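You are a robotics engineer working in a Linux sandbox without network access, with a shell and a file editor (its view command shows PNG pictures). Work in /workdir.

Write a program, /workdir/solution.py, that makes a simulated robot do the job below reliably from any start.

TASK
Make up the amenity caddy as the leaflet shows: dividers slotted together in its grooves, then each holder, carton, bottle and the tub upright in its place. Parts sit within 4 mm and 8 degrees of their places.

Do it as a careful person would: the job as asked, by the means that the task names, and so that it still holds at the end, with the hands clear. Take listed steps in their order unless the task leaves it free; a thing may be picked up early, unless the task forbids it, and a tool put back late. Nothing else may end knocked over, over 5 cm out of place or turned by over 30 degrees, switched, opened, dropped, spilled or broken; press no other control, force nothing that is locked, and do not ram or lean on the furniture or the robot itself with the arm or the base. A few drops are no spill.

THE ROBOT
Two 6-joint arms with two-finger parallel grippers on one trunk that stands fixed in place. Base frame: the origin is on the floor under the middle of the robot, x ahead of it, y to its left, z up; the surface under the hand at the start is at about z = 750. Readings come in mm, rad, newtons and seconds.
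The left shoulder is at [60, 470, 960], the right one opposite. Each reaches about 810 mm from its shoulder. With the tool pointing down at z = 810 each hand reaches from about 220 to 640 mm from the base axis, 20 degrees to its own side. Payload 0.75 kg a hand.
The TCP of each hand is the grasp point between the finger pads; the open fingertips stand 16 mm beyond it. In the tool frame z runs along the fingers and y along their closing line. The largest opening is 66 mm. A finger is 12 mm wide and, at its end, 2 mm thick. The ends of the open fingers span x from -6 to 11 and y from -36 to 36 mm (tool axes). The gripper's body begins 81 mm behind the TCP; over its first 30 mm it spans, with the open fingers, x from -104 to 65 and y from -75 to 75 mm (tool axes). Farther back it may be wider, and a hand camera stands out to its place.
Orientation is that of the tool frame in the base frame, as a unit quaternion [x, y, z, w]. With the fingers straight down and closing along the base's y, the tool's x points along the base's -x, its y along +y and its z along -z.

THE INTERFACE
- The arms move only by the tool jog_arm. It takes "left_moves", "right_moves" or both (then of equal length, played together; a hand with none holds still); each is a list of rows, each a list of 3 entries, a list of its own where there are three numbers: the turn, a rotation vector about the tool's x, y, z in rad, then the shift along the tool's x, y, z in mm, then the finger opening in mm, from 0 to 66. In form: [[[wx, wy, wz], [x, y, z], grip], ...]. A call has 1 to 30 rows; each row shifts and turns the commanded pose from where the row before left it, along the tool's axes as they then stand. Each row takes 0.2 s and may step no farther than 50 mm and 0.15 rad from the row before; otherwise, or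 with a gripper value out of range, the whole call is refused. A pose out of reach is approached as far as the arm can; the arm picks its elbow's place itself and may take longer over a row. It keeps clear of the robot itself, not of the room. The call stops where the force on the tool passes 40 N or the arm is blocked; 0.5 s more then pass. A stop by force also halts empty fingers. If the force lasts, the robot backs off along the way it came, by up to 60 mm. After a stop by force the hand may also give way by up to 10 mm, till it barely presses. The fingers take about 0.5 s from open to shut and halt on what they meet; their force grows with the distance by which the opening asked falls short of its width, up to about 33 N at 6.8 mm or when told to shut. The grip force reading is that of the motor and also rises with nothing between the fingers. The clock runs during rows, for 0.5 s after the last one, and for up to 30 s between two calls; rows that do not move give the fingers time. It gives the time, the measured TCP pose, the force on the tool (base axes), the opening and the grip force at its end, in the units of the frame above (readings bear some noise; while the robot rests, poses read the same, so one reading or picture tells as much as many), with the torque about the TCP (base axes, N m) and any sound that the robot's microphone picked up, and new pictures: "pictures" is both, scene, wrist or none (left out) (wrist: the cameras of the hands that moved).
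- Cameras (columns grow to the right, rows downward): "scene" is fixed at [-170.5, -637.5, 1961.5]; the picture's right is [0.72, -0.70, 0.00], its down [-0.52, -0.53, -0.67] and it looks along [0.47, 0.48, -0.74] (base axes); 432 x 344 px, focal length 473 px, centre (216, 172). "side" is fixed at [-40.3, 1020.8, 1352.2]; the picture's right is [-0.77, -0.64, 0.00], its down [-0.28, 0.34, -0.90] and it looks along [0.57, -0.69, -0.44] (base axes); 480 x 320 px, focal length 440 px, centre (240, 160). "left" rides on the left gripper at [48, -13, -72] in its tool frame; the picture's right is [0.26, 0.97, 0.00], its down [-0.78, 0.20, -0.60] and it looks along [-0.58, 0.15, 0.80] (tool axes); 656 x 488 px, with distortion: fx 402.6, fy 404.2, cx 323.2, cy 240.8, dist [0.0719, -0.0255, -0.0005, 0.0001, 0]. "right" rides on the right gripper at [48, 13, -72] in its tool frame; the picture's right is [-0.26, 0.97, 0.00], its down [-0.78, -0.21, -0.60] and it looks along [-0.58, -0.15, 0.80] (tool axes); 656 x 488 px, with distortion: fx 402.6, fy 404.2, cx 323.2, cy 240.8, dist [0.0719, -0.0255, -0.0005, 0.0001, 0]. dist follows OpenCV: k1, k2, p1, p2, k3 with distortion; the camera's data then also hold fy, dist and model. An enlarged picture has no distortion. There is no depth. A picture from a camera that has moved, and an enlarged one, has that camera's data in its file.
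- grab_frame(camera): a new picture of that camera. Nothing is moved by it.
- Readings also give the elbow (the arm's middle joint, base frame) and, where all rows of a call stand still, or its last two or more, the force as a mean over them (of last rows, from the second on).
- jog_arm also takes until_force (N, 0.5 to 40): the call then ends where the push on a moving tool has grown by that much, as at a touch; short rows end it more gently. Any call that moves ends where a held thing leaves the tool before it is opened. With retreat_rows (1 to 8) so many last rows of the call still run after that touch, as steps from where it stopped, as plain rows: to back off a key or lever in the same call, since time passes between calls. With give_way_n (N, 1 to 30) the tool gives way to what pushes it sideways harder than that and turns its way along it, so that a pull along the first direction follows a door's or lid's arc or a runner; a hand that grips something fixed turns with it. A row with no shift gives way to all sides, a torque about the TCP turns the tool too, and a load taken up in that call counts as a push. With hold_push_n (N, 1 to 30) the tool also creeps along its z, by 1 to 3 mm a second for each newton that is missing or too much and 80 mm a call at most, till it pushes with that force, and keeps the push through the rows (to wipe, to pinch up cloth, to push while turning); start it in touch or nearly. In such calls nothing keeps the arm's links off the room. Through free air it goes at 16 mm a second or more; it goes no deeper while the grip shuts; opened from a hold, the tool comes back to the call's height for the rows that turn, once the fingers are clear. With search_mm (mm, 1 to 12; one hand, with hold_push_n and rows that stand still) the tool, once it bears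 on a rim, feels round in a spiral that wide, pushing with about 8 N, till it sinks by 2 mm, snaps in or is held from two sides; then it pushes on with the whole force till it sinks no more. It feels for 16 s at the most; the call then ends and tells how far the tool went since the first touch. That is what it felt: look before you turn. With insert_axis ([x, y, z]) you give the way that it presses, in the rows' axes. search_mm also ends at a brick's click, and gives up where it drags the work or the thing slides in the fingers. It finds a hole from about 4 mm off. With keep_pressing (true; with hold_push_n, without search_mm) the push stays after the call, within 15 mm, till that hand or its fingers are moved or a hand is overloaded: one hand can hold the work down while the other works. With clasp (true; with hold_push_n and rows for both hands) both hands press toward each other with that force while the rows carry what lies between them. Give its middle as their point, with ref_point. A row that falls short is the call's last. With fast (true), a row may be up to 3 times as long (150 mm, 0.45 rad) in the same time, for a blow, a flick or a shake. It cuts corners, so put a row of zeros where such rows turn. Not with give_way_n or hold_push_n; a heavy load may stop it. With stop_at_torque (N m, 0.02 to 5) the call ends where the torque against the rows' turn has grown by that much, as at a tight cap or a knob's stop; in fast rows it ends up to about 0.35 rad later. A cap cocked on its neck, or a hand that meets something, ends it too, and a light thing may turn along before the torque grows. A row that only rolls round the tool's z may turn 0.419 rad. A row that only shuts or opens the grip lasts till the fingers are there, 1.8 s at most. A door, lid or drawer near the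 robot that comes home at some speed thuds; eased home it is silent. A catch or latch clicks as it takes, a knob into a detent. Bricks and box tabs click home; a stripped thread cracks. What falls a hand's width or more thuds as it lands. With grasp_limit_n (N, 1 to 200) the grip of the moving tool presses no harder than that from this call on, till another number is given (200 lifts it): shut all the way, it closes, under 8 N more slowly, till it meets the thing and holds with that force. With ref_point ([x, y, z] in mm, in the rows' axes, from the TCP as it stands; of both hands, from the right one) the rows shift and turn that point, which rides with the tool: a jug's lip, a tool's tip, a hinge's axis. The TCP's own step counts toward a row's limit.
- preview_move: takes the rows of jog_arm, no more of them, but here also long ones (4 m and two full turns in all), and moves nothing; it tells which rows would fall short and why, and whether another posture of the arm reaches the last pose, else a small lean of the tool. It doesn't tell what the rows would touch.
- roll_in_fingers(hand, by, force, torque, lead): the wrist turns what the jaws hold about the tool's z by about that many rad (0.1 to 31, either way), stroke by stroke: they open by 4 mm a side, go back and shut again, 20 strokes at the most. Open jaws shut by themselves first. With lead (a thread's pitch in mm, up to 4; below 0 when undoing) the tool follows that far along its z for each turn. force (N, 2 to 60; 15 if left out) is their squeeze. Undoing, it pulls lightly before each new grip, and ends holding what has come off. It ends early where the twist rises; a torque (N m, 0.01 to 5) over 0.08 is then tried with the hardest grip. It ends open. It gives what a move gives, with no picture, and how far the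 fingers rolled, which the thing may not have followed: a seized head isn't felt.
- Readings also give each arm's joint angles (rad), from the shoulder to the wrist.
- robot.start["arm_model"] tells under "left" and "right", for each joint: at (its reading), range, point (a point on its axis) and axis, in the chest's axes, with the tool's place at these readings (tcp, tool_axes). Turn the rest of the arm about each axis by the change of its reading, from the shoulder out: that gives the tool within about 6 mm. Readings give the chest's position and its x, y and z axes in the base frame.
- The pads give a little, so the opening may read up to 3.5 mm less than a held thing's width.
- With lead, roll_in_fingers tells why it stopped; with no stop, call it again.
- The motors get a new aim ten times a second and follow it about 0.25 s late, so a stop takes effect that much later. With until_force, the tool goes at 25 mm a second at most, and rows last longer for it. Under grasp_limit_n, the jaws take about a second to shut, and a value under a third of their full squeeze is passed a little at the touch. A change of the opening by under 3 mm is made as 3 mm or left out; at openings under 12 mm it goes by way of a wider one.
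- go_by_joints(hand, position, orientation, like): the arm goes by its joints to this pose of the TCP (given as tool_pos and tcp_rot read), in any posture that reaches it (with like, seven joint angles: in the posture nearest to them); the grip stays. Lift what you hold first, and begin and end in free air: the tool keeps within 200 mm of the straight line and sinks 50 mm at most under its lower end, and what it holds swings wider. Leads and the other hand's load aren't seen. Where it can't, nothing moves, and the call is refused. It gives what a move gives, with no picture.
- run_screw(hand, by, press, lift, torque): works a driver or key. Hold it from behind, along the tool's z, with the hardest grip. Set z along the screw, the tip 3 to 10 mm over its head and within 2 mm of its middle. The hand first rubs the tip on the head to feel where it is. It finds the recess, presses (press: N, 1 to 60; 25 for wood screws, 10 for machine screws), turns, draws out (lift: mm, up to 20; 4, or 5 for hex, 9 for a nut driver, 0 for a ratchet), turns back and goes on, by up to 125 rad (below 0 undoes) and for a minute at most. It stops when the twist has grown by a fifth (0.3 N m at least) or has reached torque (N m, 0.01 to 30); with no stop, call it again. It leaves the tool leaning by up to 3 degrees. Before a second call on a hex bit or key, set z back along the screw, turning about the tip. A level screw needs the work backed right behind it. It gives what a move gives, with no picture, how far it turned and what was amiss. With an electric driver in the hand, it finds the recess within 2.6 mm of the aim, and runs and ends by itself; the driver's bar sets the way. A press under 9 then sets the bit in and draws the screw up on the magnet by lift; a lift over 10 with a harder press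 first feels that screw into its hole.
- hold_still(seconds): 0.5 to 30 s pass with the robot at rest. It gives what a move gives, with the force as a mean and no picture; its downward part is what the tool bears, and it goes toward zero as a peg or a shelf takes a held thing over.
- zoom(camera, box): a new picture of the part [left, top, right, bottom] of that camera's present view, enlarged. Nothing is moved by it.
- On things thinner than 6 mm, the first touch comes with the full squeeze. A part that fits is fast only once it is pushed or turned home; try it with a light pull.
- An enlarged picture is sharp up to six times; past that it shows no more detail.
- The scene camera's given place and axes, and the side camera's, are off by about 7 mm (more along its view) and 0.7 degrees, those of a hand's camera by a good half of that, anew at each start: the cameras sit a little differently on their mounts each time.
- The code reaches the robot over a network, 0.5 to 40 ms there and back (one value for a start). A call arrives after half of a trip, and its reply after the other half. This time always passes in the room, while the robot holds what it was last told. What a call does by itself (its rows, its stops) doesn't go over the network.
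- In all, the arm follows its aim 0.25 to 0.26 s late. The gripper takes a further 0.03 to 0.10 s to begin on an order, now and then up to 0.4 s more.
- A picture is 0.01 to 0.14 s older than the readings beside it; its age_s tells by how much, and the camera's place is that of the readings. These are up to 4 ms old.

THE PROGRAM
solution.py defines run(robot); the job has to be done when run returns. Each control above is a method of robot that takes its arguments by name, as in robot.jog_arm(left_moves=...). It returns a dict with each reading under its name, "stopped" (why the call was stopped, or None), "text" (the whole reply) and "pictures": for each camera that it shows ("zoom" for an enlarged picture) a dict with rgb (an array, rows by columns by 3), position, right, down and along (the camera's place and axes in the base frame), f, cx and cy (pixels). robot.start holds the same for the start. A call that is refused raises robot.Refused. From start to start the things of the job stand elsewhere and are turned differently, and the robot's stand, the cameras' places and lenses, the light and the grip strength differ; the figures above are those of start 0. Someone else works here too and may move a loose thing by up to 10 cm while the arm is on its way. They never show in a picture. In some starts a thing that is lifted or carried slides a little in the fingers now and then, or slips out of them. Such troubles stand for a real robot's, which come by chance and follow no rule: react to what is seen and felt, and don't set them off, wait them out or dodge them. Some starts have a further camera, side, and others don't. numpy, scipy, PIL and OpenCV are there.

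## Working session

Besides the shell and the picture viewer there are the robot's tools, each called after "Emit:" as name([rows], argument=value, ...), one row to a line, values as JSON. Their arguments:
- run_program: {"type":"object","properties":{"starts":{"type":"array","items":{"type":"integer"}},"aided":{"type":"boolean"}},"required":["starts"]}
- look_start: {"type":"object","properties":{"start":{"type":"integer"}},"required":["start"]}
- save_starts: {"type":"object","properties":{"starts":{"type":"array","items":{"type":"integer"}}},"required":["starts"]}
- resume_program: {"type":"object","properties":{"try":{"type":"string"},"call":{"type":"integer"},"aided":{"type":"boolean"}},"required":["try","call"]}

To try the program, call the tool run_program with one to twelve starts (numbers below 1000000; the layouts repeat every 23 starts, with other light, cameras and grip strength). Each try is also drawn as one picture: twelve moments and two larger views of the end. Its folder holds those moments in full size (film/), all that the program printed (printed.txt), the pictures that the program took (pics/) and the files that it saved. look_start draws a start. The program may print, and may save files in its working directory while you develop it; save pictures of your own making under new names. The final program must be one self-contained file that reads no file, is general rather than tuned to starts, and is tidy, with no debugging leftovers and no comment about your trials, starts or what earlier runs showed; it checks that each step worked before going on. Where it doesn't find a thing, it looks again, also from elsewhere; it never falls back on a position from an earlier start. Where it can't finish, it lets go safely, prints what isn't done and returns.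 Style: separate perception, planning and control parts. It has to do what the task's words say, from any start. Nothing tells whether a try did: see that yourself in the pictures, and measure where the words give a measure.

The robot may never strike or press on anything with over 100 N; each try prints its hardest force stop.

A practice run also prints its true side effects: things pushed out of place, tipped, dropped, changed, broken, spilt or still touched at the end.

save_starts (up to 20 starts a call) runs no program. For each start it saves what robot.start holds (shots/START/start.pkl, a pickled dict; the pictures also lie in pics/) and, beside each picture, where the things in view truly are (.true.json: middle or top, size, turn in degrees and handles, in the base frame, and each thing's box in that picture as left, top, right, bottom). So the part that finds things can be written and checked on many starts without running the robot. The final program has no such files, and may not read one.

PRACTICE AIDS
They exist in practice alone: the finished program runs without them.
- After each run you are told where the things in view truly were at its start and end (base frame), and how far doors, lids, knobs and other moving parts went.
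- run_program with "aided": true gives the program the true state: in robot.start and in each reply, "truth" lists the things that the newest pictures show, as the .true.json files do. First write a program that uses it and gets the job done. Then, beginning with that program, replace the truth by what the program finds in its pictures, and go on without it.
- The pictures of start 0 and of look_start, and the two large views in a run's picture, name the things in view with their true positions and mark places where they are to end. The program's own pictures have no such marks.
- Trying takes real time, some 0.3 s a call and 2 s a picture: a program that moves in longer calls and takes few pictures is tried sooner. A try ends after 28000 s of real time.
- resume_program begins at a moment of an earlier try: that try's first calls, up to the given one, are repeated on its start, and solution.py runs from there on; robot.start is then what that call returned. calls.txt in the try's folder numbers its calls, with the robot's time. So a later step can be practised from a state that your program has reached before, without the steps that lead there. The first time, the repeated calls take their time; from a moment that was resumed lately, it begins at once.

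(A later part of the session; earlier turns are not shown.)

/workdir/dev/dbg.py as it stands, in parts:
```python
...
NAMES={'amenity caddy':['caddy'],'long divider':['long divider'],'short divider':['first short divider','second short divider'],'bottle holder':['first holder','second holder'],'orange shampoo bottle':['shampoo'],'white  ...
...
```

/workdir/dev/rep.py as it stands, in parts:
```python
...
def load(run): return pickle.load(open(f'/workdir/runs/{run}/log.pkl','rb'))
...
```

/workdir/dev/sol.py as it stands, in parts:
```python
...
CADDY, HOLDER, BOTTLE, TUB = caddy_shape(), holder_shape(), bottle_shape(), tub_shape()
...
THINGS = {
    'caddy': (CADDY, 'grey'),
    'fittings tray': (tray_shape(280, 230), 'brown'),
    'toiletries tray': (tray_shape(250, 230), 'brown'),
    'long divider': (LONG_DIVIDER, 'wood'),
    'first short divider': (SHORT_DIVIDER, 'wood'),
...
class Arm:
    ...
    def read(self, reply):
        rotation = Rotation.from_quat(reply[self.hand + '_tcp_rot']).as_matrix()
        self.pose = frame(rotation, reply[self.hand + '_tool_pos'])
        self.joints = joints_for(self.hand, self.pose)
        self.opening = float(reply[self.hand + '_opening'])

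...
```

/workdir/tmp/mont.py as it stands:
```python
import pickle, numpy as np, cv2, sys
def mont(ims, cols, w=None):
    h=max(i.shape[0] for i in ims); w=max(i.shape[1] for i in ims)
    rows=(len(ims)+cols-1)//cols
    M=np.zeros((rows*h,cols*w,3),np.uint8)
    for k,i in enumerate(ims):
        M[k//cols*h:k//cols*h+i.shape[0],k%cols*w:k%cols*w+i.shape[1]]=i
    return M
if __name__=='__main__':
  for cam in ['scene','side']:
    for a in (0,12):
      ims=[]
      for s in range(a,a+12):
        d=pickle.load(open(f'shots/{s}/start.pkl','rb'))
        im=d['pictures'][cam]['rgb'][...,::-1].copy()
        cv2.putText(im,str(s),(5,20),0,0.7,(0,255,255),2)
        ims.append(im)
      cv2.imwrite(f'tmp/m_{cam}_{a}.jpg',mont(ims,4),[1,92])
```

Emit:
run_program(starts=[0,2,4,7,12,19,20,31], aided=true)

```text
start 0: the program ran to its end; ended at 126 s after 71 calls; force stops 0; side effects: none; picture: runs/019_start0/film.png
truly, at the start (base frame, mm): amenity caddy middle [527.0, -12.0, 772.0], turned -96.0 degrees; long divider middle [462.0, 290.0, 772.0], turned -90.0 degrees; short divider middle [402.0, 358.0, 772.0], turned -90.0 degrees; short divider middle [402.0, 222.0, 772.0], turned -90.0 degrees; bottle holder middle [542.0, 350.0, 779.0], turned -90.0 degrees; bottle holder middle [526.0, 237.0, 779.0], turned 66.0 degrees; orange shampoo bottle middle [557.0, -324.0, 802.0], turned -89.0 degrees; white conditioner bottle middle [554.0, -208.0, 802.0], turned -89.0 degrees; green shower gel bottle middle [559.0, -382.0, 802.0], turned -89.0 degrees; pink lotion bottle middle [556.0, -266.0, 802.0], turned -89.0 degrees; blue dental kit carton middle [420.0, -353.0, 789.0], turned -89.0 degrees; yellow shower cap carton middle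 [417.0, -243.0, 789.0], turned -89.0 degrees; purple soap carton middle [485.0, -237.0, 786.0], turned -89.0 degrees; teal cotton pad tub middle [492.0, -323.0, 792.0], turned 68.0 degrees; toiletries tray middle [487.0, -296.0, 755.0], turned -89.0 degrees; fittings tray middle [480.0, 290.0, 759.0], turned -90.0 degrees
truly, at the end (base frame, mm): amenity caddy middle [527.0, -12.0, 772.0], turned -96.0 degrees; long divider middle [461.0, 290.0, 772.0], turned -90.0 degrees; short divider middle [408.0, 354.0, 780.0], turned -90.0 degrees; short divider middle [402.0, 222.0, 772.0], turned -90.0 degrees; bottle holder middle [541.0, 350.0, 779.0], turned -90.0 degrees; bottle holder middle [497.0, 217.0, 779.0], turned 90.0 degrees; orange shampoo bottle middle [557.0, -324.0, 802.0], turned -89.0 degrees; white conditioner bottle middle [554.0, -208.0, 802.0], turned -89.0 degrees; green shower gel bottle middle [559.0, -382.0, 802.0], turned -89.0 degrees; pink lotion bottle middle [556.0, -266.0, 802.0], turned -89.0 degrees; blue dental kit carton middle [420.0, -353.0, 789.0], turned -89.0 degrees; yellow shower cap carton middle [417.0, -243.0, 789.0], turned -89.0 degrees; purple soap carton middle [485.0, -237.0, 786.0], turned -89.0 degrees; teal cotton pad tub middle [480.0, -305.0, 792.0], turned 68.0 degrees; fittings tray middle [479.0, 290.0, 759.0], turned -90.0 degrees; toiletries tray middle [487.0, -296.0, 755.0], turned -89.0 degrees
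Traceback (most recent call last):
  File "solution.py", line 2031, in run
    try: _run(Spy(robot))
         ~~~~^^^^^^^^^^^^
  File "solution.py", line 2044, in _drops
    g=job.fetch(name); h=g.hand
  File "solution.py", line 1991, in g
    r=f(self,*a,**k)
  File "solution.py", line 1778, in fetch
    grasp = plan_grasp(self.belief, name, 4.5 if attempt < 2 else 2.5)
  File "solution.py", line 1167, in plan_grasp
    cost += plan_setting(belief, hand, name, hold, width, room, 2.5)[0]
            ~~~~~~~~~~~~^^^^^^^^^^^^^^^^^^^^^^^^^^^^^^^^^^^^^^^^^^^^
  File "solution.py", line 1149, in plan_setting
    poses = [shifted(belief.pose(parent) @ seat, Z * (short + 3)) for seat in seats]
                     ~~~~~~~~~~~^^^^^^^^
  File "solution.py", line 799, in pose
    return self.poses[key] if self.parents[key] is None else self.pose(self.parents[key]) @ self.poses[key]
                                                                                            ~~~~~~~~~~^^^^^
KeyError: 'first holder'

calls 71 pics 21 sim 126s real 201s cpu 18s

start 2: the program ran to its end; ended at 143 s after 83 calls; force stops 0; side effects: none; picture: runs/019_start2/film.png
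truly, at the start (base frame, mm): amenity caddy middle [522.0, 30.0, 772.0], turned -87.0 degrees; long divider middle [467.0, 344.0, 772.0], turned -92.0 degrees; short divider middle [408.0, 414.0, 772.0], turned -92.0 degrees; short divider middle [405.0, 278.0, 772.0], turned -92.0 degrees; bottle holder middle [528.0, 428.0, 779.0], turned -118.0 degrees; bottle holder middle [545.0, 282.0, 779.0], turned -92.0 degrees; orange shampoo bottle middle [557.0, -273.0, 802.0], turned -1.0 degrees; white conditioner bottle middle [558.0, -177.0, 802.0], turned -91.0 degrees; green shower gel bottle middle [554.0, -351.0, 802.0], turned -91.0 degrees; pink lotion bottle middle [498.0, -176.0, 802.0], turned -117.0 degrees; blue dental kit carton middle [417.0, -316.0, 789.0], turned -91.0 degrees; yellow shower cap carton middle [419.0, -206.0, 789.0], turned -91.0 degrees; purple soap carton middle [497.0, -247.0, 786.0], turned 72.0 degrees; teal cotton pad tub middle [484.0, -318.0, 792.0], turned -91.0 degrees; toiletries tray middle [486.0, -263.0, 755.0], turned -91.0 degrees; folded teal t-shirt middle [505.0, -548.0, 781.0], turned -89.0 degrees
truly, at the end (base frame, mm): amenity caddy middle [522.0, 30.0, 772.0], turned -87.0 degrees; long divider middle [466.0, 333.0, 757.0], turned -72.0 degrees; short divider middle [409.0, 414.0, 772.0], turned -91.0 degrees; short divider middle [406.0, 278.0, 772.0], turned -92.0 degrees; bottle holder middle [527.0, 428.0, 779.0], turned -118.0 degrees; bottle holder middle [558.0, 287.0, 779.0], turned -88.0 degrees; orange shampoo bottle middle [556.0, -273.0, 802.0], turned -1.0 degrees; white conditioner bottle middle [558.0, -177.0, 802.0], turned -91.0 degrees; green shower gel bottle middle [554.0, -351.0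, 802.0], turned -91.0 degrees; pink lotion bottle middle [498.0, -176.0, 802.0], turned -117.0 degrees; blue dental kit carton middle [416.0, -316.0, 789.0], turned -91.0 degrees; yellow shower cap carton middle [419.0, -206.0, 789.0], turned -91.0 degrees; purple soap carton middle [497.0, -247.0, 786.0], turned 72.0 degrees; teal cotton pad tub middle [462.0, -311.0, 792.0], turned -91.0 degrees; fittings tray middle [485.0, 344.0, 759.0], turned -92.0 degrees; folded teal t-shirt middle [505.0, -548.0, 781.0], turned -89.0 degrees
Traceback (most recent call last):
  File "solution.py", line 2031, in run
    try: _run(Spy(robot))
         ~~~~^^^^^^^^^^^^
  File "solution.py", line 2044, in _drops
    g=job.fetch(name); h=g.hand
  File "solution.py", line 1991, in g
    r=f(self,*a,**k)
  File "solution.py", line 1778, in fetch
    grasp = plan_grasp(self.belief, name, 4.5 if attempt < 2 else 2.5)
  File "solution.py", line 1167, in plan_grasp
    cost += plan_setting(belief, hand, name, hold, width, room, 2.5)[0]
            ~~~~~~~~~~~~^^^^^^^^^^^^^^^^^^^^^^^^^^^^^^^^^^^^^^^^^^^^
  File "solution.py", line 1149, in plan_setting
    poses = [shifted(belief.pose(parent) @ seat, Z * (short + 3)) for seat in seats]
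                     ~~~~~~~~~~~^^^^^^^^
  File "solution.py", line 799, in pose
    return self.poses[key] if self.parents[key] is None else self.pose(self.parents[key]) @ self.poses[key]
                                                                                            ~~~~~~~~~~^^^^^
KeyError: 'first holder'

calls 83 pics 27 sim 142s real 214s cpu 21s

start 4: the program ran to its end; ended at 175 s after 97 calls; force stops 0; side effects: none; picture: runs/019_start4/film.png
truly, at the start (base frame, mm): amenity caddy middle [533.0, 143.0, 772.0], turned -93.0 degrees; long divider middle [463.0, 435.0, 772.0], turned -90.0 degrees; short divider middle [404.0, 504.0, 772.0], turned -90.0 degrees; short divider middle [403.0, 368.0, 772.0], turned -90.0 degrees; bottle holder middle [545.0, 511.0, 779.0], turned -18.0 degrees; bottle holder middle [525.0, 395.0, 779.0], turned -100.0 degrees; orange shampoo bottle middle [550.0, -174.0, 802.0], turned -90.0 degrees; white conditioner bottle middle [550.0, -58.0, 802.0], turned -90.0 degrees; green shower gel bottle middle [550.0, -232.0, 802.0], turned -90.0 degrees; pink lotion bottle middle [550.0, -116.0, 802.0], turned -90.0 degrees; blue dental kit carton middle [412.0, -200.0, 789.0], turned -90.0 degrees; yellow shower cap carton middle [412.0, -90.0, 789.0], turned -90.0 degrees; purple soap carton middle [487.0, -65.0, 786.0], turned -139.0 degrees; teal cotton pad tub middle [472.0, -151.0, 792.0], turned -11.0 degrees; toiletries tray middle [480.0, -145.0, 755.0], turned -90.0 degrees; folded teal t-shirt middle [505.0, -448.0, 781.0], turned -89.0 degrees
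truly, at the end (base frame, mm): amenity caddy middle [533.0, 143.0, 772.0], turned -93.0 degrees; long divider middle [429.0, 411.0, 764.0], turned -93.0 degrees; short divider middle [404.0, 503.0, 772.0], turned -90.0 degrees; short divider middle [403.0, 368.0, 772.0], turned -91.0 degrees; bottle holder middle [545.0, 510.0, 779.0], turned -18.0 degrees; bottle holder middle [488.0, 391.0, 779.0], turned -108.0 degrees; orange shampoo bottle middle [550.0, -174.0, 802.0], turned -90.0 degrees; white conditioner bottle middle [550.0, -58.0, 802.0], turned -90.0 degrees; green shower gel bottle middle [550.0, -232.0, 802.0], turned -90.0 degrees; pink lotion bottle middle [550.0, -116.0, 802.0], turned -90.0 degrees; blue dental kit carton middle [411.0, -200.0, 789.0], turned -89.0 degrees; yellow shower cap carton middle [412.0, -90.0, 789.0], turned -90.0 degrees; purple soap carton middle [487.0, -65.0, 786.0], turned -139.0 degrees; teal cotton pad tub middle [449.0, -146.0, 792.0], turned -17.0 degrees; fittings tray middle [481.0, 435.0, 759.0], turned -90.0 degrees; folded teal t-shirt middle [505.0, -448.0, 781.0], turned -89.0 degrees
Traceback (most recent call last):
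  File "solution.py", line 2031, in run
    try: _run(Spy(robot))
         ~~~~^^^^^^^^^^^^
  File "solution.py", line 2044, in _drops
    g=job.fetch(name); h=g.hand
  File "solution.py", line 1991, in g
    r=f(self,*a,**k)
  File "solution.py", line 1778, in fetch
    grasp = plan_grasp(self.belief, name, 4.5 if attempt < 2 else 2.5)
  File "solution.py", line 1167, in plan_grasp
    cost += plan_setting(belief, hand, name, hold, width, room, 2.5)[0]
            ~~~~~~~~~~~~^^^^^^^^^^^^^^^^^^^^^^^^^^^^^^^^^^^^^^^^^^^^
  File "solution.py", line 1149, in plan_setting
    poses = [shifted(belief.pose(parent) @ seat, Z * (short + 3)) for seat in seats]
                     ~~~~~~~~~~~^^^^^^^^
  File "solution.py", line 799, in pose
    return self.poses[key] if self.parents[key] is None else self.pose(self.parents[key]) @ self.poses[key]
                                                                                            ~~~~~~~~~~^^^^^
KeyError: 'first holder'

calls 97 pics 34 sim 175s real 288s cpu 36s

start 7: the program ran to its end; ended at 152 s after 91 calls; force stops 0; side effects: none; picture: runs/019_start7/film.png
truly, at the start (base frame, mm): amenity caddy middle [511.0, 54.0, 772.0], turned -86.0 degrees; long divider middle [462.0, 340.0, 772.0], turned -90.0 degrees; short divider middle [402.0, 408.0, 772.0], turned -90.0 degrees; short divider middle [402.0, 272.0, 772.0], turned -90.0 degrees; bottle holder middle [542.0, 400.0, 779.0], turned -90.0 degrees; bottle holder middle [532.0, 303.0, 779.0], turned -20.0 degrees; orange shampoo bottle middle [550.0, -274.0, 802.0], turned -90.0 degrees; white conditioner bottle middle [550.0, -158.0, 802.0], turned -90.0 degrees; green shower gel bottle middle [550.0, -332.0, 802.0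], turned -90.0 degrees; pink lotion bottle middle [550.0, -216.0, 802.0], turned -90.0 degrees; blue dental kit carton middle [412.0, -300.0, 789.0], turned -90.0 degrees; yellow shower cap carton middle [412.0, -190.0, 789.0], turned -90.0 degrees; purple soap carton middle [480.0, -185.0, 786.0], turned -90.0 degrees; teal cotton pad tub middle [480.0, -300.0, 792.0], turned -90.0 degrees; toiletries tray middle [480.0, -245.0, 755.0], turned -90.0 degrees; fittings tray middle [480.0, 340.0, 759.0], turned -90.0 degrees
truly, at the end (base frame, mm): amenity caddy middle [511.0, 54.0, 772.0], turned -86.0 degrees; long divider middle [460.0, 340.0, 772.0], turned -90.0 degrees; short divider middle [400.0, 409.0, 772.0], turned -90.0 degrees; short divider middle [405.0, 265.0, 770.0], turned -89.0 degrees; bottle holder middle [540.0, 400.0, 779.0], turned -90.0 degrees; bottle holder middle [507.0, 237.0, 779.0], turned -8.0 degrees; orange shampoo bottle middle [550.0, -274.0, 802.0], turned -90.0 degrees; white conditioner bottle middle [550.0, -158.0, 802.0], turned -90.0 degrees; green shower gel bottle middle [550.0, -332.0, 802.0], turned -90.0 degrees; pink lotion bottle middle [550.0, -216.0, 802.0], turned -90.0 degrees; blue dental kit carton middle [412.0, -300.0, 789.0], turned -90.0 degrees; yellow shower cap carton middle [412.0, -190.0, 789.0], turned -90.0 degrees; purple soap carton middle [480.0, -185.0, 786.0], turned -90.0 degrees; teal cotton pad tub middle [471.0, -270.0, 792.0], turned -88.0 degrees; fittings tray middle [478.0, 340.0, 759.0], turned -90.0 degrees; toiletries tray middle [480.0, -245.0, 755.0], turned -90.0 degrees
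Traceback (most recent call last):
  File "solution.py", line 2031, in run
    try: _run(Spy(robot))
         ~~~~^^^^^^^^^^^^
  File "solution.py", line 2044, in _drops
    g=job.fetch(name); h=g.hand
  File "solution.py", line 1991, in g
    r=f(self,*a,**k)
  File "solution.py", line 1778, in fetch
    grasp = plan_grasp(self.belief, name, 4.5 if attempt < 2 else 2.5)
  File "solution.py", line 1167, in plan_grasp
    cost += plan_setting(belief, hand, name, hold, width, room, 2.5)[0]
            ~~~~~~~~~~~~^^^^^^^^^^^^^^^^^^^^^^^^^^^^^^^^^^^^^^^^^^^^
  File "solution.py", line 1149, in plan_setting
    poses = [shifted(belief.pose(parent) @ seat, Z * (short + 3)) for seat in seats]
                     ~~~~~~~~~~~^^^^^^^^
  File "solution.py", line 799, in pose
    return self.poses[key] if self.parents[key] is None else self.pose(self.parents[key]) @ self.poses[key]
                                                                                            ~~~~~~~~~~^^^^^
KeyError: 'first holder'

calls 91 pics 30 sim 152s real 230s cpu 23s

start 12: the program ran to its end; ended at 195 s after 113 calls; force stops 0; side effects: none; picture: runs/019_start12/film.png
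truly, at the start (base frame, mm): amenity caddy middle [577.0, 83.0, 772.0], turned -97.0 degrees; long divider middle [517.0, 391.0, 772.0], turned -92.0 degrees; short divider middle [460.0, 461.0, 772.0], turned -92.0 degrees; short divider middle [455.0, 325.0, 772.0], turned -92.0 degrees; bottle holder middle [589.0, 442.0, 779.0], turned -104.0 degrees; bottle holder middle [595.0, 328.0, 779.0], turned -92.0 degrees; orange shampoo bottle middle [603.0, -233.0, 802.0], turned -91.0 degrees; white conditioner bottle middle [606.0, -117.0, 802.0], turned -91.0 degrees; green shower gel bottle middle [601.0, -291.0, 802.0], turned -91.0 degrees; pink lotion bottle middle [604.0, -175.0, 802.0], turned -91.0 degrees; blue dental kit carton middle [464.0, -255.0, 789.0], turned -91.0 degrees; yellow shower cap carton middle [467.0, -145.0, 789.0], turned -91.0 degrees; purple soap carton middle [552.0, -145.0, 786.0], turned 75.0 degrees; teal cotton pad tub middle [533.0, -285.0, 792.0], turned -28.0 degrees; toiletries tray middle [533.0, -202.0, 755.0], turned -91.0 degrees
truly, at the end (base frame, mm): amenity caddy middle [577.0, 83.0, 772.0], turned -97.0 degrees; long divider middle [542.0, 385.0, 767.0], turned -90.0 degrees; short divider middle [461.0, 455.0, 772.0], turned -92.0 degrees; short divider middle [457.0, 324.0, 772.0], turned -92.0 degrees; bottle holder middle [590.0, 442.0, 779.0], turned -102.0 degrees; bottle holder middle [595.0, 328.0, 779.0], turned -92.0 degrees; orange shampoo bottle middle [603.0, -233.0, 802.0], turned -91.0 degrees; white conditioner bottle middle [606.0, -117.0, 802.0], turned -91.0 degrees; green shower gel bottle middle [601.0, -291.0, 802.0], turned -91.0 degrees; pink lotion bottle middle [604.0, -175.0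, 802.0], turned -91.0 degrees; blue dental kit carton middle [464.0, -255.0, 789.0], turned -91.0 degrees; yellow shower cap carton middle [467.0, -145.0, 789.0], turned -91.0 degrees; purple soap carton middle [552.0, -145.0, 786.0], turned 75.0 degrees; teal cotton pad tub middle [525.0, -280.0, 792.0], turned -29.0 degrees; fittings tray middle [536.0, 389.0, 759.0], turned -92.0 degrees; toiletries tray middle [533.0, -202.0, 755.0], turned -91.0 degrees
calls 113 pics 40 sim 194s real 302s cpu 31s

start 19: the program ran to its end; ended at 193 s after 112 calls; force stops 0; side effects: none; picture: runs/019_start19/film.png
truly, at the start (base frame, mm): amenity caddy middle [558.0, 147.0, 772.0], turned -97.0 degrees; long divider middle [512.0, 440.0, 772.0], turned -90.0 degrees; short divider middle [452.0, 508.0, 772.0], turned -90.0 degrees; short divider middle [452.0, 372.0, 772.0], turned -90.0 degrees; bottle holder middle [579.0, 487.0, 779.0], turned 132.0 degrees; bottle holder middle [563.0, 347.0, 779.0], turned -93.0 degrees; orange shampoo bottle middle [600.0, -174.0, 802.0], turned -90.0 degrees; white conditioner bottle middle [600.0, -58.0, 802.0], turned -90.0 degrees; green shower gel bottle middle [600.0, -232.0, 802.0], turned -90.0 degrees; pink lotion bottle middle [539.0, -138.0, 802.0], turned 8.0 degrees; blue dental kit carton middle [462.0, -200.0, 789.0], turned -90.0 degrees; yellow shower cap carton middle [462.0, -90.0, 789.0], turned -90.0 degrees; purple soap carton middle [527.0, -55.0, 786.0], turned 50.0 degrees; teal cotton pad tub middle [530.0, -200.0, 792.0], turned -90.0 degrees; toiletries tray middle [530.0, -145.0, 755.0], turned -90.0 degrees; fittings tray middle [530.0, 440.0, 759.0], turned -90.0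 degrees
truly, at the end (base frame, mm): amenity caddy middle [558.0, 147.0, 772.0], turned -97.0 degrees; long divider middle [481.0, 420.0, 760.0], turned -90.0 degrees; short divider middle [427.0, 499.0, 761.0], turned -90.0 degrees; short divider middle [452.0, 372.0, 772.0], turned -90.0 degrees; bottle holder middle [579.0, 487.0, 779.0], turned 132.0 degrees; bottle holder middle [563.0, 363.0, 779.0], turned -92.0 degrees; orange shampoo bottle middle [600.0, -174.0, 802.0], turned -90.0 degrees; white conditioner bottle middle [600.0, -58.0, 802.0], turned -90.0 degrees; green shower gel bottle middle [600.0, -232.0, 802.0], turned -90.0 degrees; pink lotion bottle middle [539.0, -138.0, 802.0], turned 8.0 degrees; blue dental kit carton middle [462.0, -200.0, 789.0], turned -90.0 degrees; yellow shower cap carton middle [462.0, -90.0, 789.0], turned -90.0 degrees; purple soap carton middle [527.0, -55.0, 786.0], turned 50.0 degrees; teal cotton pad tub middle [530.0, -200.0, 792.0], turned -90.0 degrees; folded teal t-shirt middle [555.0, -448.0, 781.0], turned -89.0 degrees; fittings tray middle [529.0, 440.0, 759.0], turned -90.0 degrees
calls 112 pics 40 sim 194s real 294s cpu 34s

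start 20: the program ran to its end; ended at 160 s after 97 calls; force stops 0; side effects: none; picture: runs/019_start20/film.png
truly, at the start (base frame, mm): amenity caddy middle [493.0, 91.0, 772.0], turned -94.0 degrees; long divider middle [468.0, 397.0, 772.0], turned -91.0 degrees; short divider middle [410.0, 466.0, 772.0], turned -91.0 degrees; short divider middle [407.0, 330.0, 772.0], turned -91.0 degrees; bottle holder middle [556.0, 472.0, 779.0], turned -122.0 degrees; bottle holder middle [532.0, 353.0, 779.0], turned -137.0 degrees; orange shampoo bottle middle [550.0, -224.0, 802.0], turned -90.0 degrees; white conditioner bottle middle [550.0, -108.0, 802.0], turned -90.0 degrees; green shower gel bottle middle [550.0, -282.0, 802.0], turned -90.0 degrees; pink lotion bottle middle [550.0, -166.0, 802.0], turned -90.0 degrees; blue dental kit carton middle [412.0, -250.0, 789.0], turned -90.0 degrees; yellow shower cap carton middle [412.0, -140.0, 789.0], turned -90.0 degrees; purple soap carton middle [488.0, -170.0, 786.0], turned 76.0 degrees; teal cotton pad tub middle [480.0, -250.0, 792.0], turned -90.0 degrees; toiletries tray middle [480.0, -195.0, 755.0], turned -90.0 degrees
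truly, at the end (base frame, mm): amenity caddy middle [493.0, 91.0, 772.0], turned -94.0 degrees; long divider middle [455.0, 373.0, 766.0], turned -83.0 degrees; short divider middle [409.0, 466.0, 772.0], turned -92.0 degrees; short divider middle [406.0, 330.0, 772.0], turned -91.0 degrees; bottle holder middle [541.0, 472.0, 779.0], turned -126.0 degrees; bottle holder middle [531.0, 353.0, 779.0], turned -137.0 degrees; orange shampoo bottle middle [550.0, -224.0, 802.0], turned -90.0 degrees; white conditioner bottle middle [550.0, -108.0, 802.0], turned -90.0 degrees; green shower gel bottle middle [550.0, -282.0, 802.0], turned -90.0 degrees; pink lotion bottle middle [550.0, -166.0, 802.0], turned -90.0 degrees; blue dental kit carton middle [412.0, -250.0, 789.0], turned -90.0 degrees; yellow shower cap carton middle [412.0, -140.0, 789.0], turned -90.0 degrees; purple soap carton middle [488.0, -170.0, 786.0], turned 76.0 degrees; teal cotton pad tub middle [475.0, -274.0, 792.0], turned -87.0 degrees; fittings tray middle [486.0, 396.0, 759.0], turned -92.0 degrees; toiletries tray middle [480.0, -195.0, 755.0], turned -90.0 degrees
calls 97 pics 33 sim 160s real 245s cpu 23s

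start 31: the program ran to its end; ended at 140 s after 81 calls; force stops 0; side effects: none; picture: runs/019_start31/film.png
truly, at the start (base frame, mm): amenity caddy middle [524.0, 83.0, 772.0], turned -85.0 degrees; long divider middle [462.0, 386.0, 772.0], turned -90.0 degrees; short divider middle [402.0, 454.0, 772.0], turned -90.0 degrees; short divider middle [402.0, 318.0, 772.0], turned -90.0 degrees; bottle holder middle [542.0, 446.0, 779.0], turned -90.0 degrees; bottle holder middle [542.0, 326.0, 779.0], turned -90.0 degrees; orange shampoo bottle middle [550.0, -224.0, 802.0], turned -90.0 degrees; white conditioner bottle middle [550.0, -108.0, 802.0], turned -90.0 degrees; green shower gel bottle middle [550.0, -282.0, 802.0], turned -90.0 degrees; pink lotion bottle middle [550.0, -166.0, 802.0], turned -90.0 degrees; blue dental kit carton middle [412.0, -250.0, 789.0], turned -90.0 degrees; yellow shower cap carton middle [412.0, -140.0, 789.0], turned -90.0 degrees; purple soap carton middle [466.0, -123.0, 786.0], turned 103.0 degrees; teal cotton pad tub middle [489.0, -227.0, 792.0], turned 176.0 degrees; toiletries tray middle [480.0, -195.0, 755.0], turned -90.0 degrees; fittings tray middle [480.0, 386.0, 759.0], turned -90.0 degrees
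truly, at the end (base frame, mm): amenity caddy middle [524.0, 83.0, 772.0], turned -85.0 degrees; long divider middle [432.0, 371.0, 757.0], turned -93.0 degrees; short divider middle [402.0, 454.0, 772.0], turned -90.0 degrees; short divider middle [402.0, 318.0, 772.0], turned -90.0 degrees; bottle holder middle [542.0, 446.0, 779.0], turned -90.0 degrees; bottle holder middle [537.0, 320.0, 779.0], turned -89.0 degrees; orange shampoo bottle middle [550.0, -224.0, 802.0], turned -90.0 degrees; white conditioner bottle middle [550.0, -108.0, 802.0], turned -90.0 degrees; green shower gel bottle middle [550.0, -282.0, 802.0], turned -90.0 degrees; pink lotion bottle middle [550.0, -166.0, 802.0], turned -90.0 degrees; blue dental kit carton middle [412.0, -250.0, 789.0], turned -90.0 degrees; yellow shower cap carton middle [412.0, -140.0, 789.0], turned -90.0 degrees; purple soap carton middle [466.0, -123.0, 786.0], turned 103.0 degrees; teal cotton pad tub middle [484.0, -227.0, 792.0], turned 175.0 degrees; fittings tray middle [480.0, 386.0, 759.0], turned -90.0 degrees; toiletries tray middle [480.0, -195.0, 755.0], turned -90.0 degrees
Traceback (most recent call last):
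  File "solution.py", line 2031, in run
    try: _run(Spy(robot))
         ~~~~^^^^^^^^^^^^
  File "solution.py", line 2044, in _drops
    g=job.fetch(name); h=g.hand
  File "solution.py", line 1991, in g
    r=f(self,*a,**k)
  File "solution.py", line 1778, in fetch
    grasp = plan_grasp(self.belief, name, 4.5 if attempt < 2 else 2.5)
  File "solution.py", line 1167, in plan_grasp
    cost += plan_setting(belief, hand, name, hold, width, room, 2.5)[0]
            ~~~~~~~~~~~~^^^^^^^^^^^^^^^^^^^^^^^^^^^^^^^^^^^^^^^^^^^^
  File "solution.py", line 1149, in plan_setting
    poses = [shifted(belief.pose(parent) @ seat, Z * (short + 3)) for seat in seats]
                     ~~~~~~~~~~~^^^^^^^^
  File "solution.py", line 799, in pose
    return self.poses[key] if self.parents[key] is None else self.pose(self.parents[key]) @ self.poses[key]
                                                                                            ~~~~~~~~~~^^^^^
KeyError: 'first holder'

calls 81 pics 27 sim 140s real 216s cpu 19s
```

```bash
cd /workdir && cat dev/rep.py; cat > tmp/d1.py <<'E'
import sys; sys.path.insert(0,'/workdir/dev')
from dbg import *
import re,os
def looks(run):
    L=pickle.load(open(f'/workdir/runs/{run}/log.pkl','rb'))
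    pics=sorted(glob.glob(f'/workdir/runs/{run}/pics/*.png')); pics=[p for p in pics if not os.path.basename(p).startswith('000')]
    calls={e[1]:e for e in L if e[0]=='call'}
    return [(e,p,calls[e[1]][4].get('truth')) for e,p in zip([e for e in L if e[0]=='look'],pics)]
def drops(run):
    T=open(f'/workdir/runs/{run}/log.txt').read()
    K=looks(run)
    for c,n,spot in re.findall(r'\[(\d+) \d+s\] DROP ([a-z ]+) \[(.*)\]',T):
        yield n,np.array(spot.split(),float),[k for k in K if k[0][1]>int(c)][:3]
if __name__=='__main__':
    ims=[]
    for run in sorted(os.listdir('/workdir/runs')):
        if run.startswith(sys.argv[1]):
            for n,spot,K in drops(run):
                if sys.argv[2] in n or sys.argv[2]=='bottle' and THINGS[n][0] is BOTTLE:
                    t=[t for t in K[2][2] if n in NAMES.get(t['name'],[])]; t=min(t,key=lambda t:np.linalg.norm(np.array(t['centre'][:2])-spot[:2]))
                    print(run,n,spot,t['centre'],t['yaw'],t['tilt'])
                    ims.append(cv2.imread(K[2][1])[110:420,130:560])
    while len(ims)%3: ims.append(ims[0]*0)
    cv2.imwrite('/workdir/tmp/a.jpg',np.vstack([np.hstack(ims[i:i+3]) for i in range(0,len(ims),3)]))
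E
python3 tmp/d1.py 019 divider
```

```text
# replay helpers: looks(run) -> list of (call,hand,pre,post,gains); view(run,look)
import sys; sys.path.insert(0,'/workdir/dev')
from dbg import *
import os,copy
def load(run): return pickle.load(open(f'/workdir/runs/{run}/log.pkl','rb'))
def looks(run):
    L=[l for l in load(run) if l[0]=='look']
    files=sorted((f for f in glob.glob(f'/workdir/runs/{run}/pics/*.png') if not os.path.basename(f).startswith('000')),key=lambda f:int(os.path.basename(f).split('_')[0]))
    return {l[1]:(l,f) for l,f in zip(L,files)}
def belief_of(d):
    b=Belief.__new__(Belief); b.__dict__.update(copy.deepcopy(d)); b.covariance=b.covariance.astype(float); return b
def view_of(item,post=True):
    l,f=item; j=json.load(open(f[:-4]+'.json')); j['rgb']=cv2.imread(f)[...,::-1]
    if 'dist' not in j: j['dist']=[0.0719,-0.0255,-0.0005,0.0001,0]
    v=View(j,l[5]); b=belief_of(l[4 if post else 3]); 
    if not post: b.readings=dict(l[4]['readings'])
    v.pose=b.pose((l[2],'camera')); return v,b,l[2]
if __name__=='__main__':
    # rep.py run call [call...]  -> tmp/a.jpg with overlays ; call may be N or N:x0,y0,x1,y1 ; suffix r = raw
    ims=[]; run=None
    for a in sys.argv[1:]:
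        if '_' in a: run=a; LL=looks(run); continue
        c,_,box=a.partition(':'); raw=c.endswith('r'); c=int(c.rstrip('r'))
        v,b,h=view_of(LL[c]); sc=1
        if box: box=list(map(int,box.split(','))); sc=656/(box[2]-box[0])
        im=overlay(v,[] if raw else b.bodies()+[b.veil(x) for x in HANDS],scale=sc)
        if box: im=im[int(box[1]*sc):int(box[1]*sc)+488,int(box[0]*sc):int(box[0]*sc)+656]; im=cv2.copyMakeBorder(im,0,488-im.shape[0],0,656-im.shape[1],cv2.BORDER_CONSTANT)
        im=np.ascontiguousarray(im); cv2.putText(im,f'{run[4:]} {c} {h}',(5,20),0,.6,(255,255,255),2); ims.append(im)
    cv2.imwrite('/workdir/tmp/a.jpg',mont(ims,2 if len(ims)<5 else 3),[1,88])
019_start0 first short divider [402.6 350.2 849.7] [408.0, 354.0, 780.0] -90.0 28
019_start12 second short divider [458.3 455.2 826.4] [463.0, 455.0, 780.0] -92.0 21
019_start12 long divider [518.  389.5 815.2] [542.0, 385.0, 767.0] -90.0 49
019_start19 second short divider [454.2 487.3 843.2] [427.0, 499.0, 761.0] -89.0 76
019_start19 long divider [511.7 416.5 834.4] [481.0, 420.0, 760.0] -90.0 90
019_start2 long divider [461.8 326.1 833.9] [466.0, 333.0, 757.0] -71.0 90
019_start20 long divider [453.2 375.5 833.3] [455.0, 373.0, 766.0] -83.0 90
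019_start31 long divider [455.9 369.1 831.4] [432.0, 371.0, 757.0] -93.0 90
019_start4 long divider [458.7 415.7 814.5] [451.0, 410.0, 775.0] -91.0 2
019_start7 first short divider [395.  261.5 814.4] [404.0, 265.0, 770.0] -89.0 90
```

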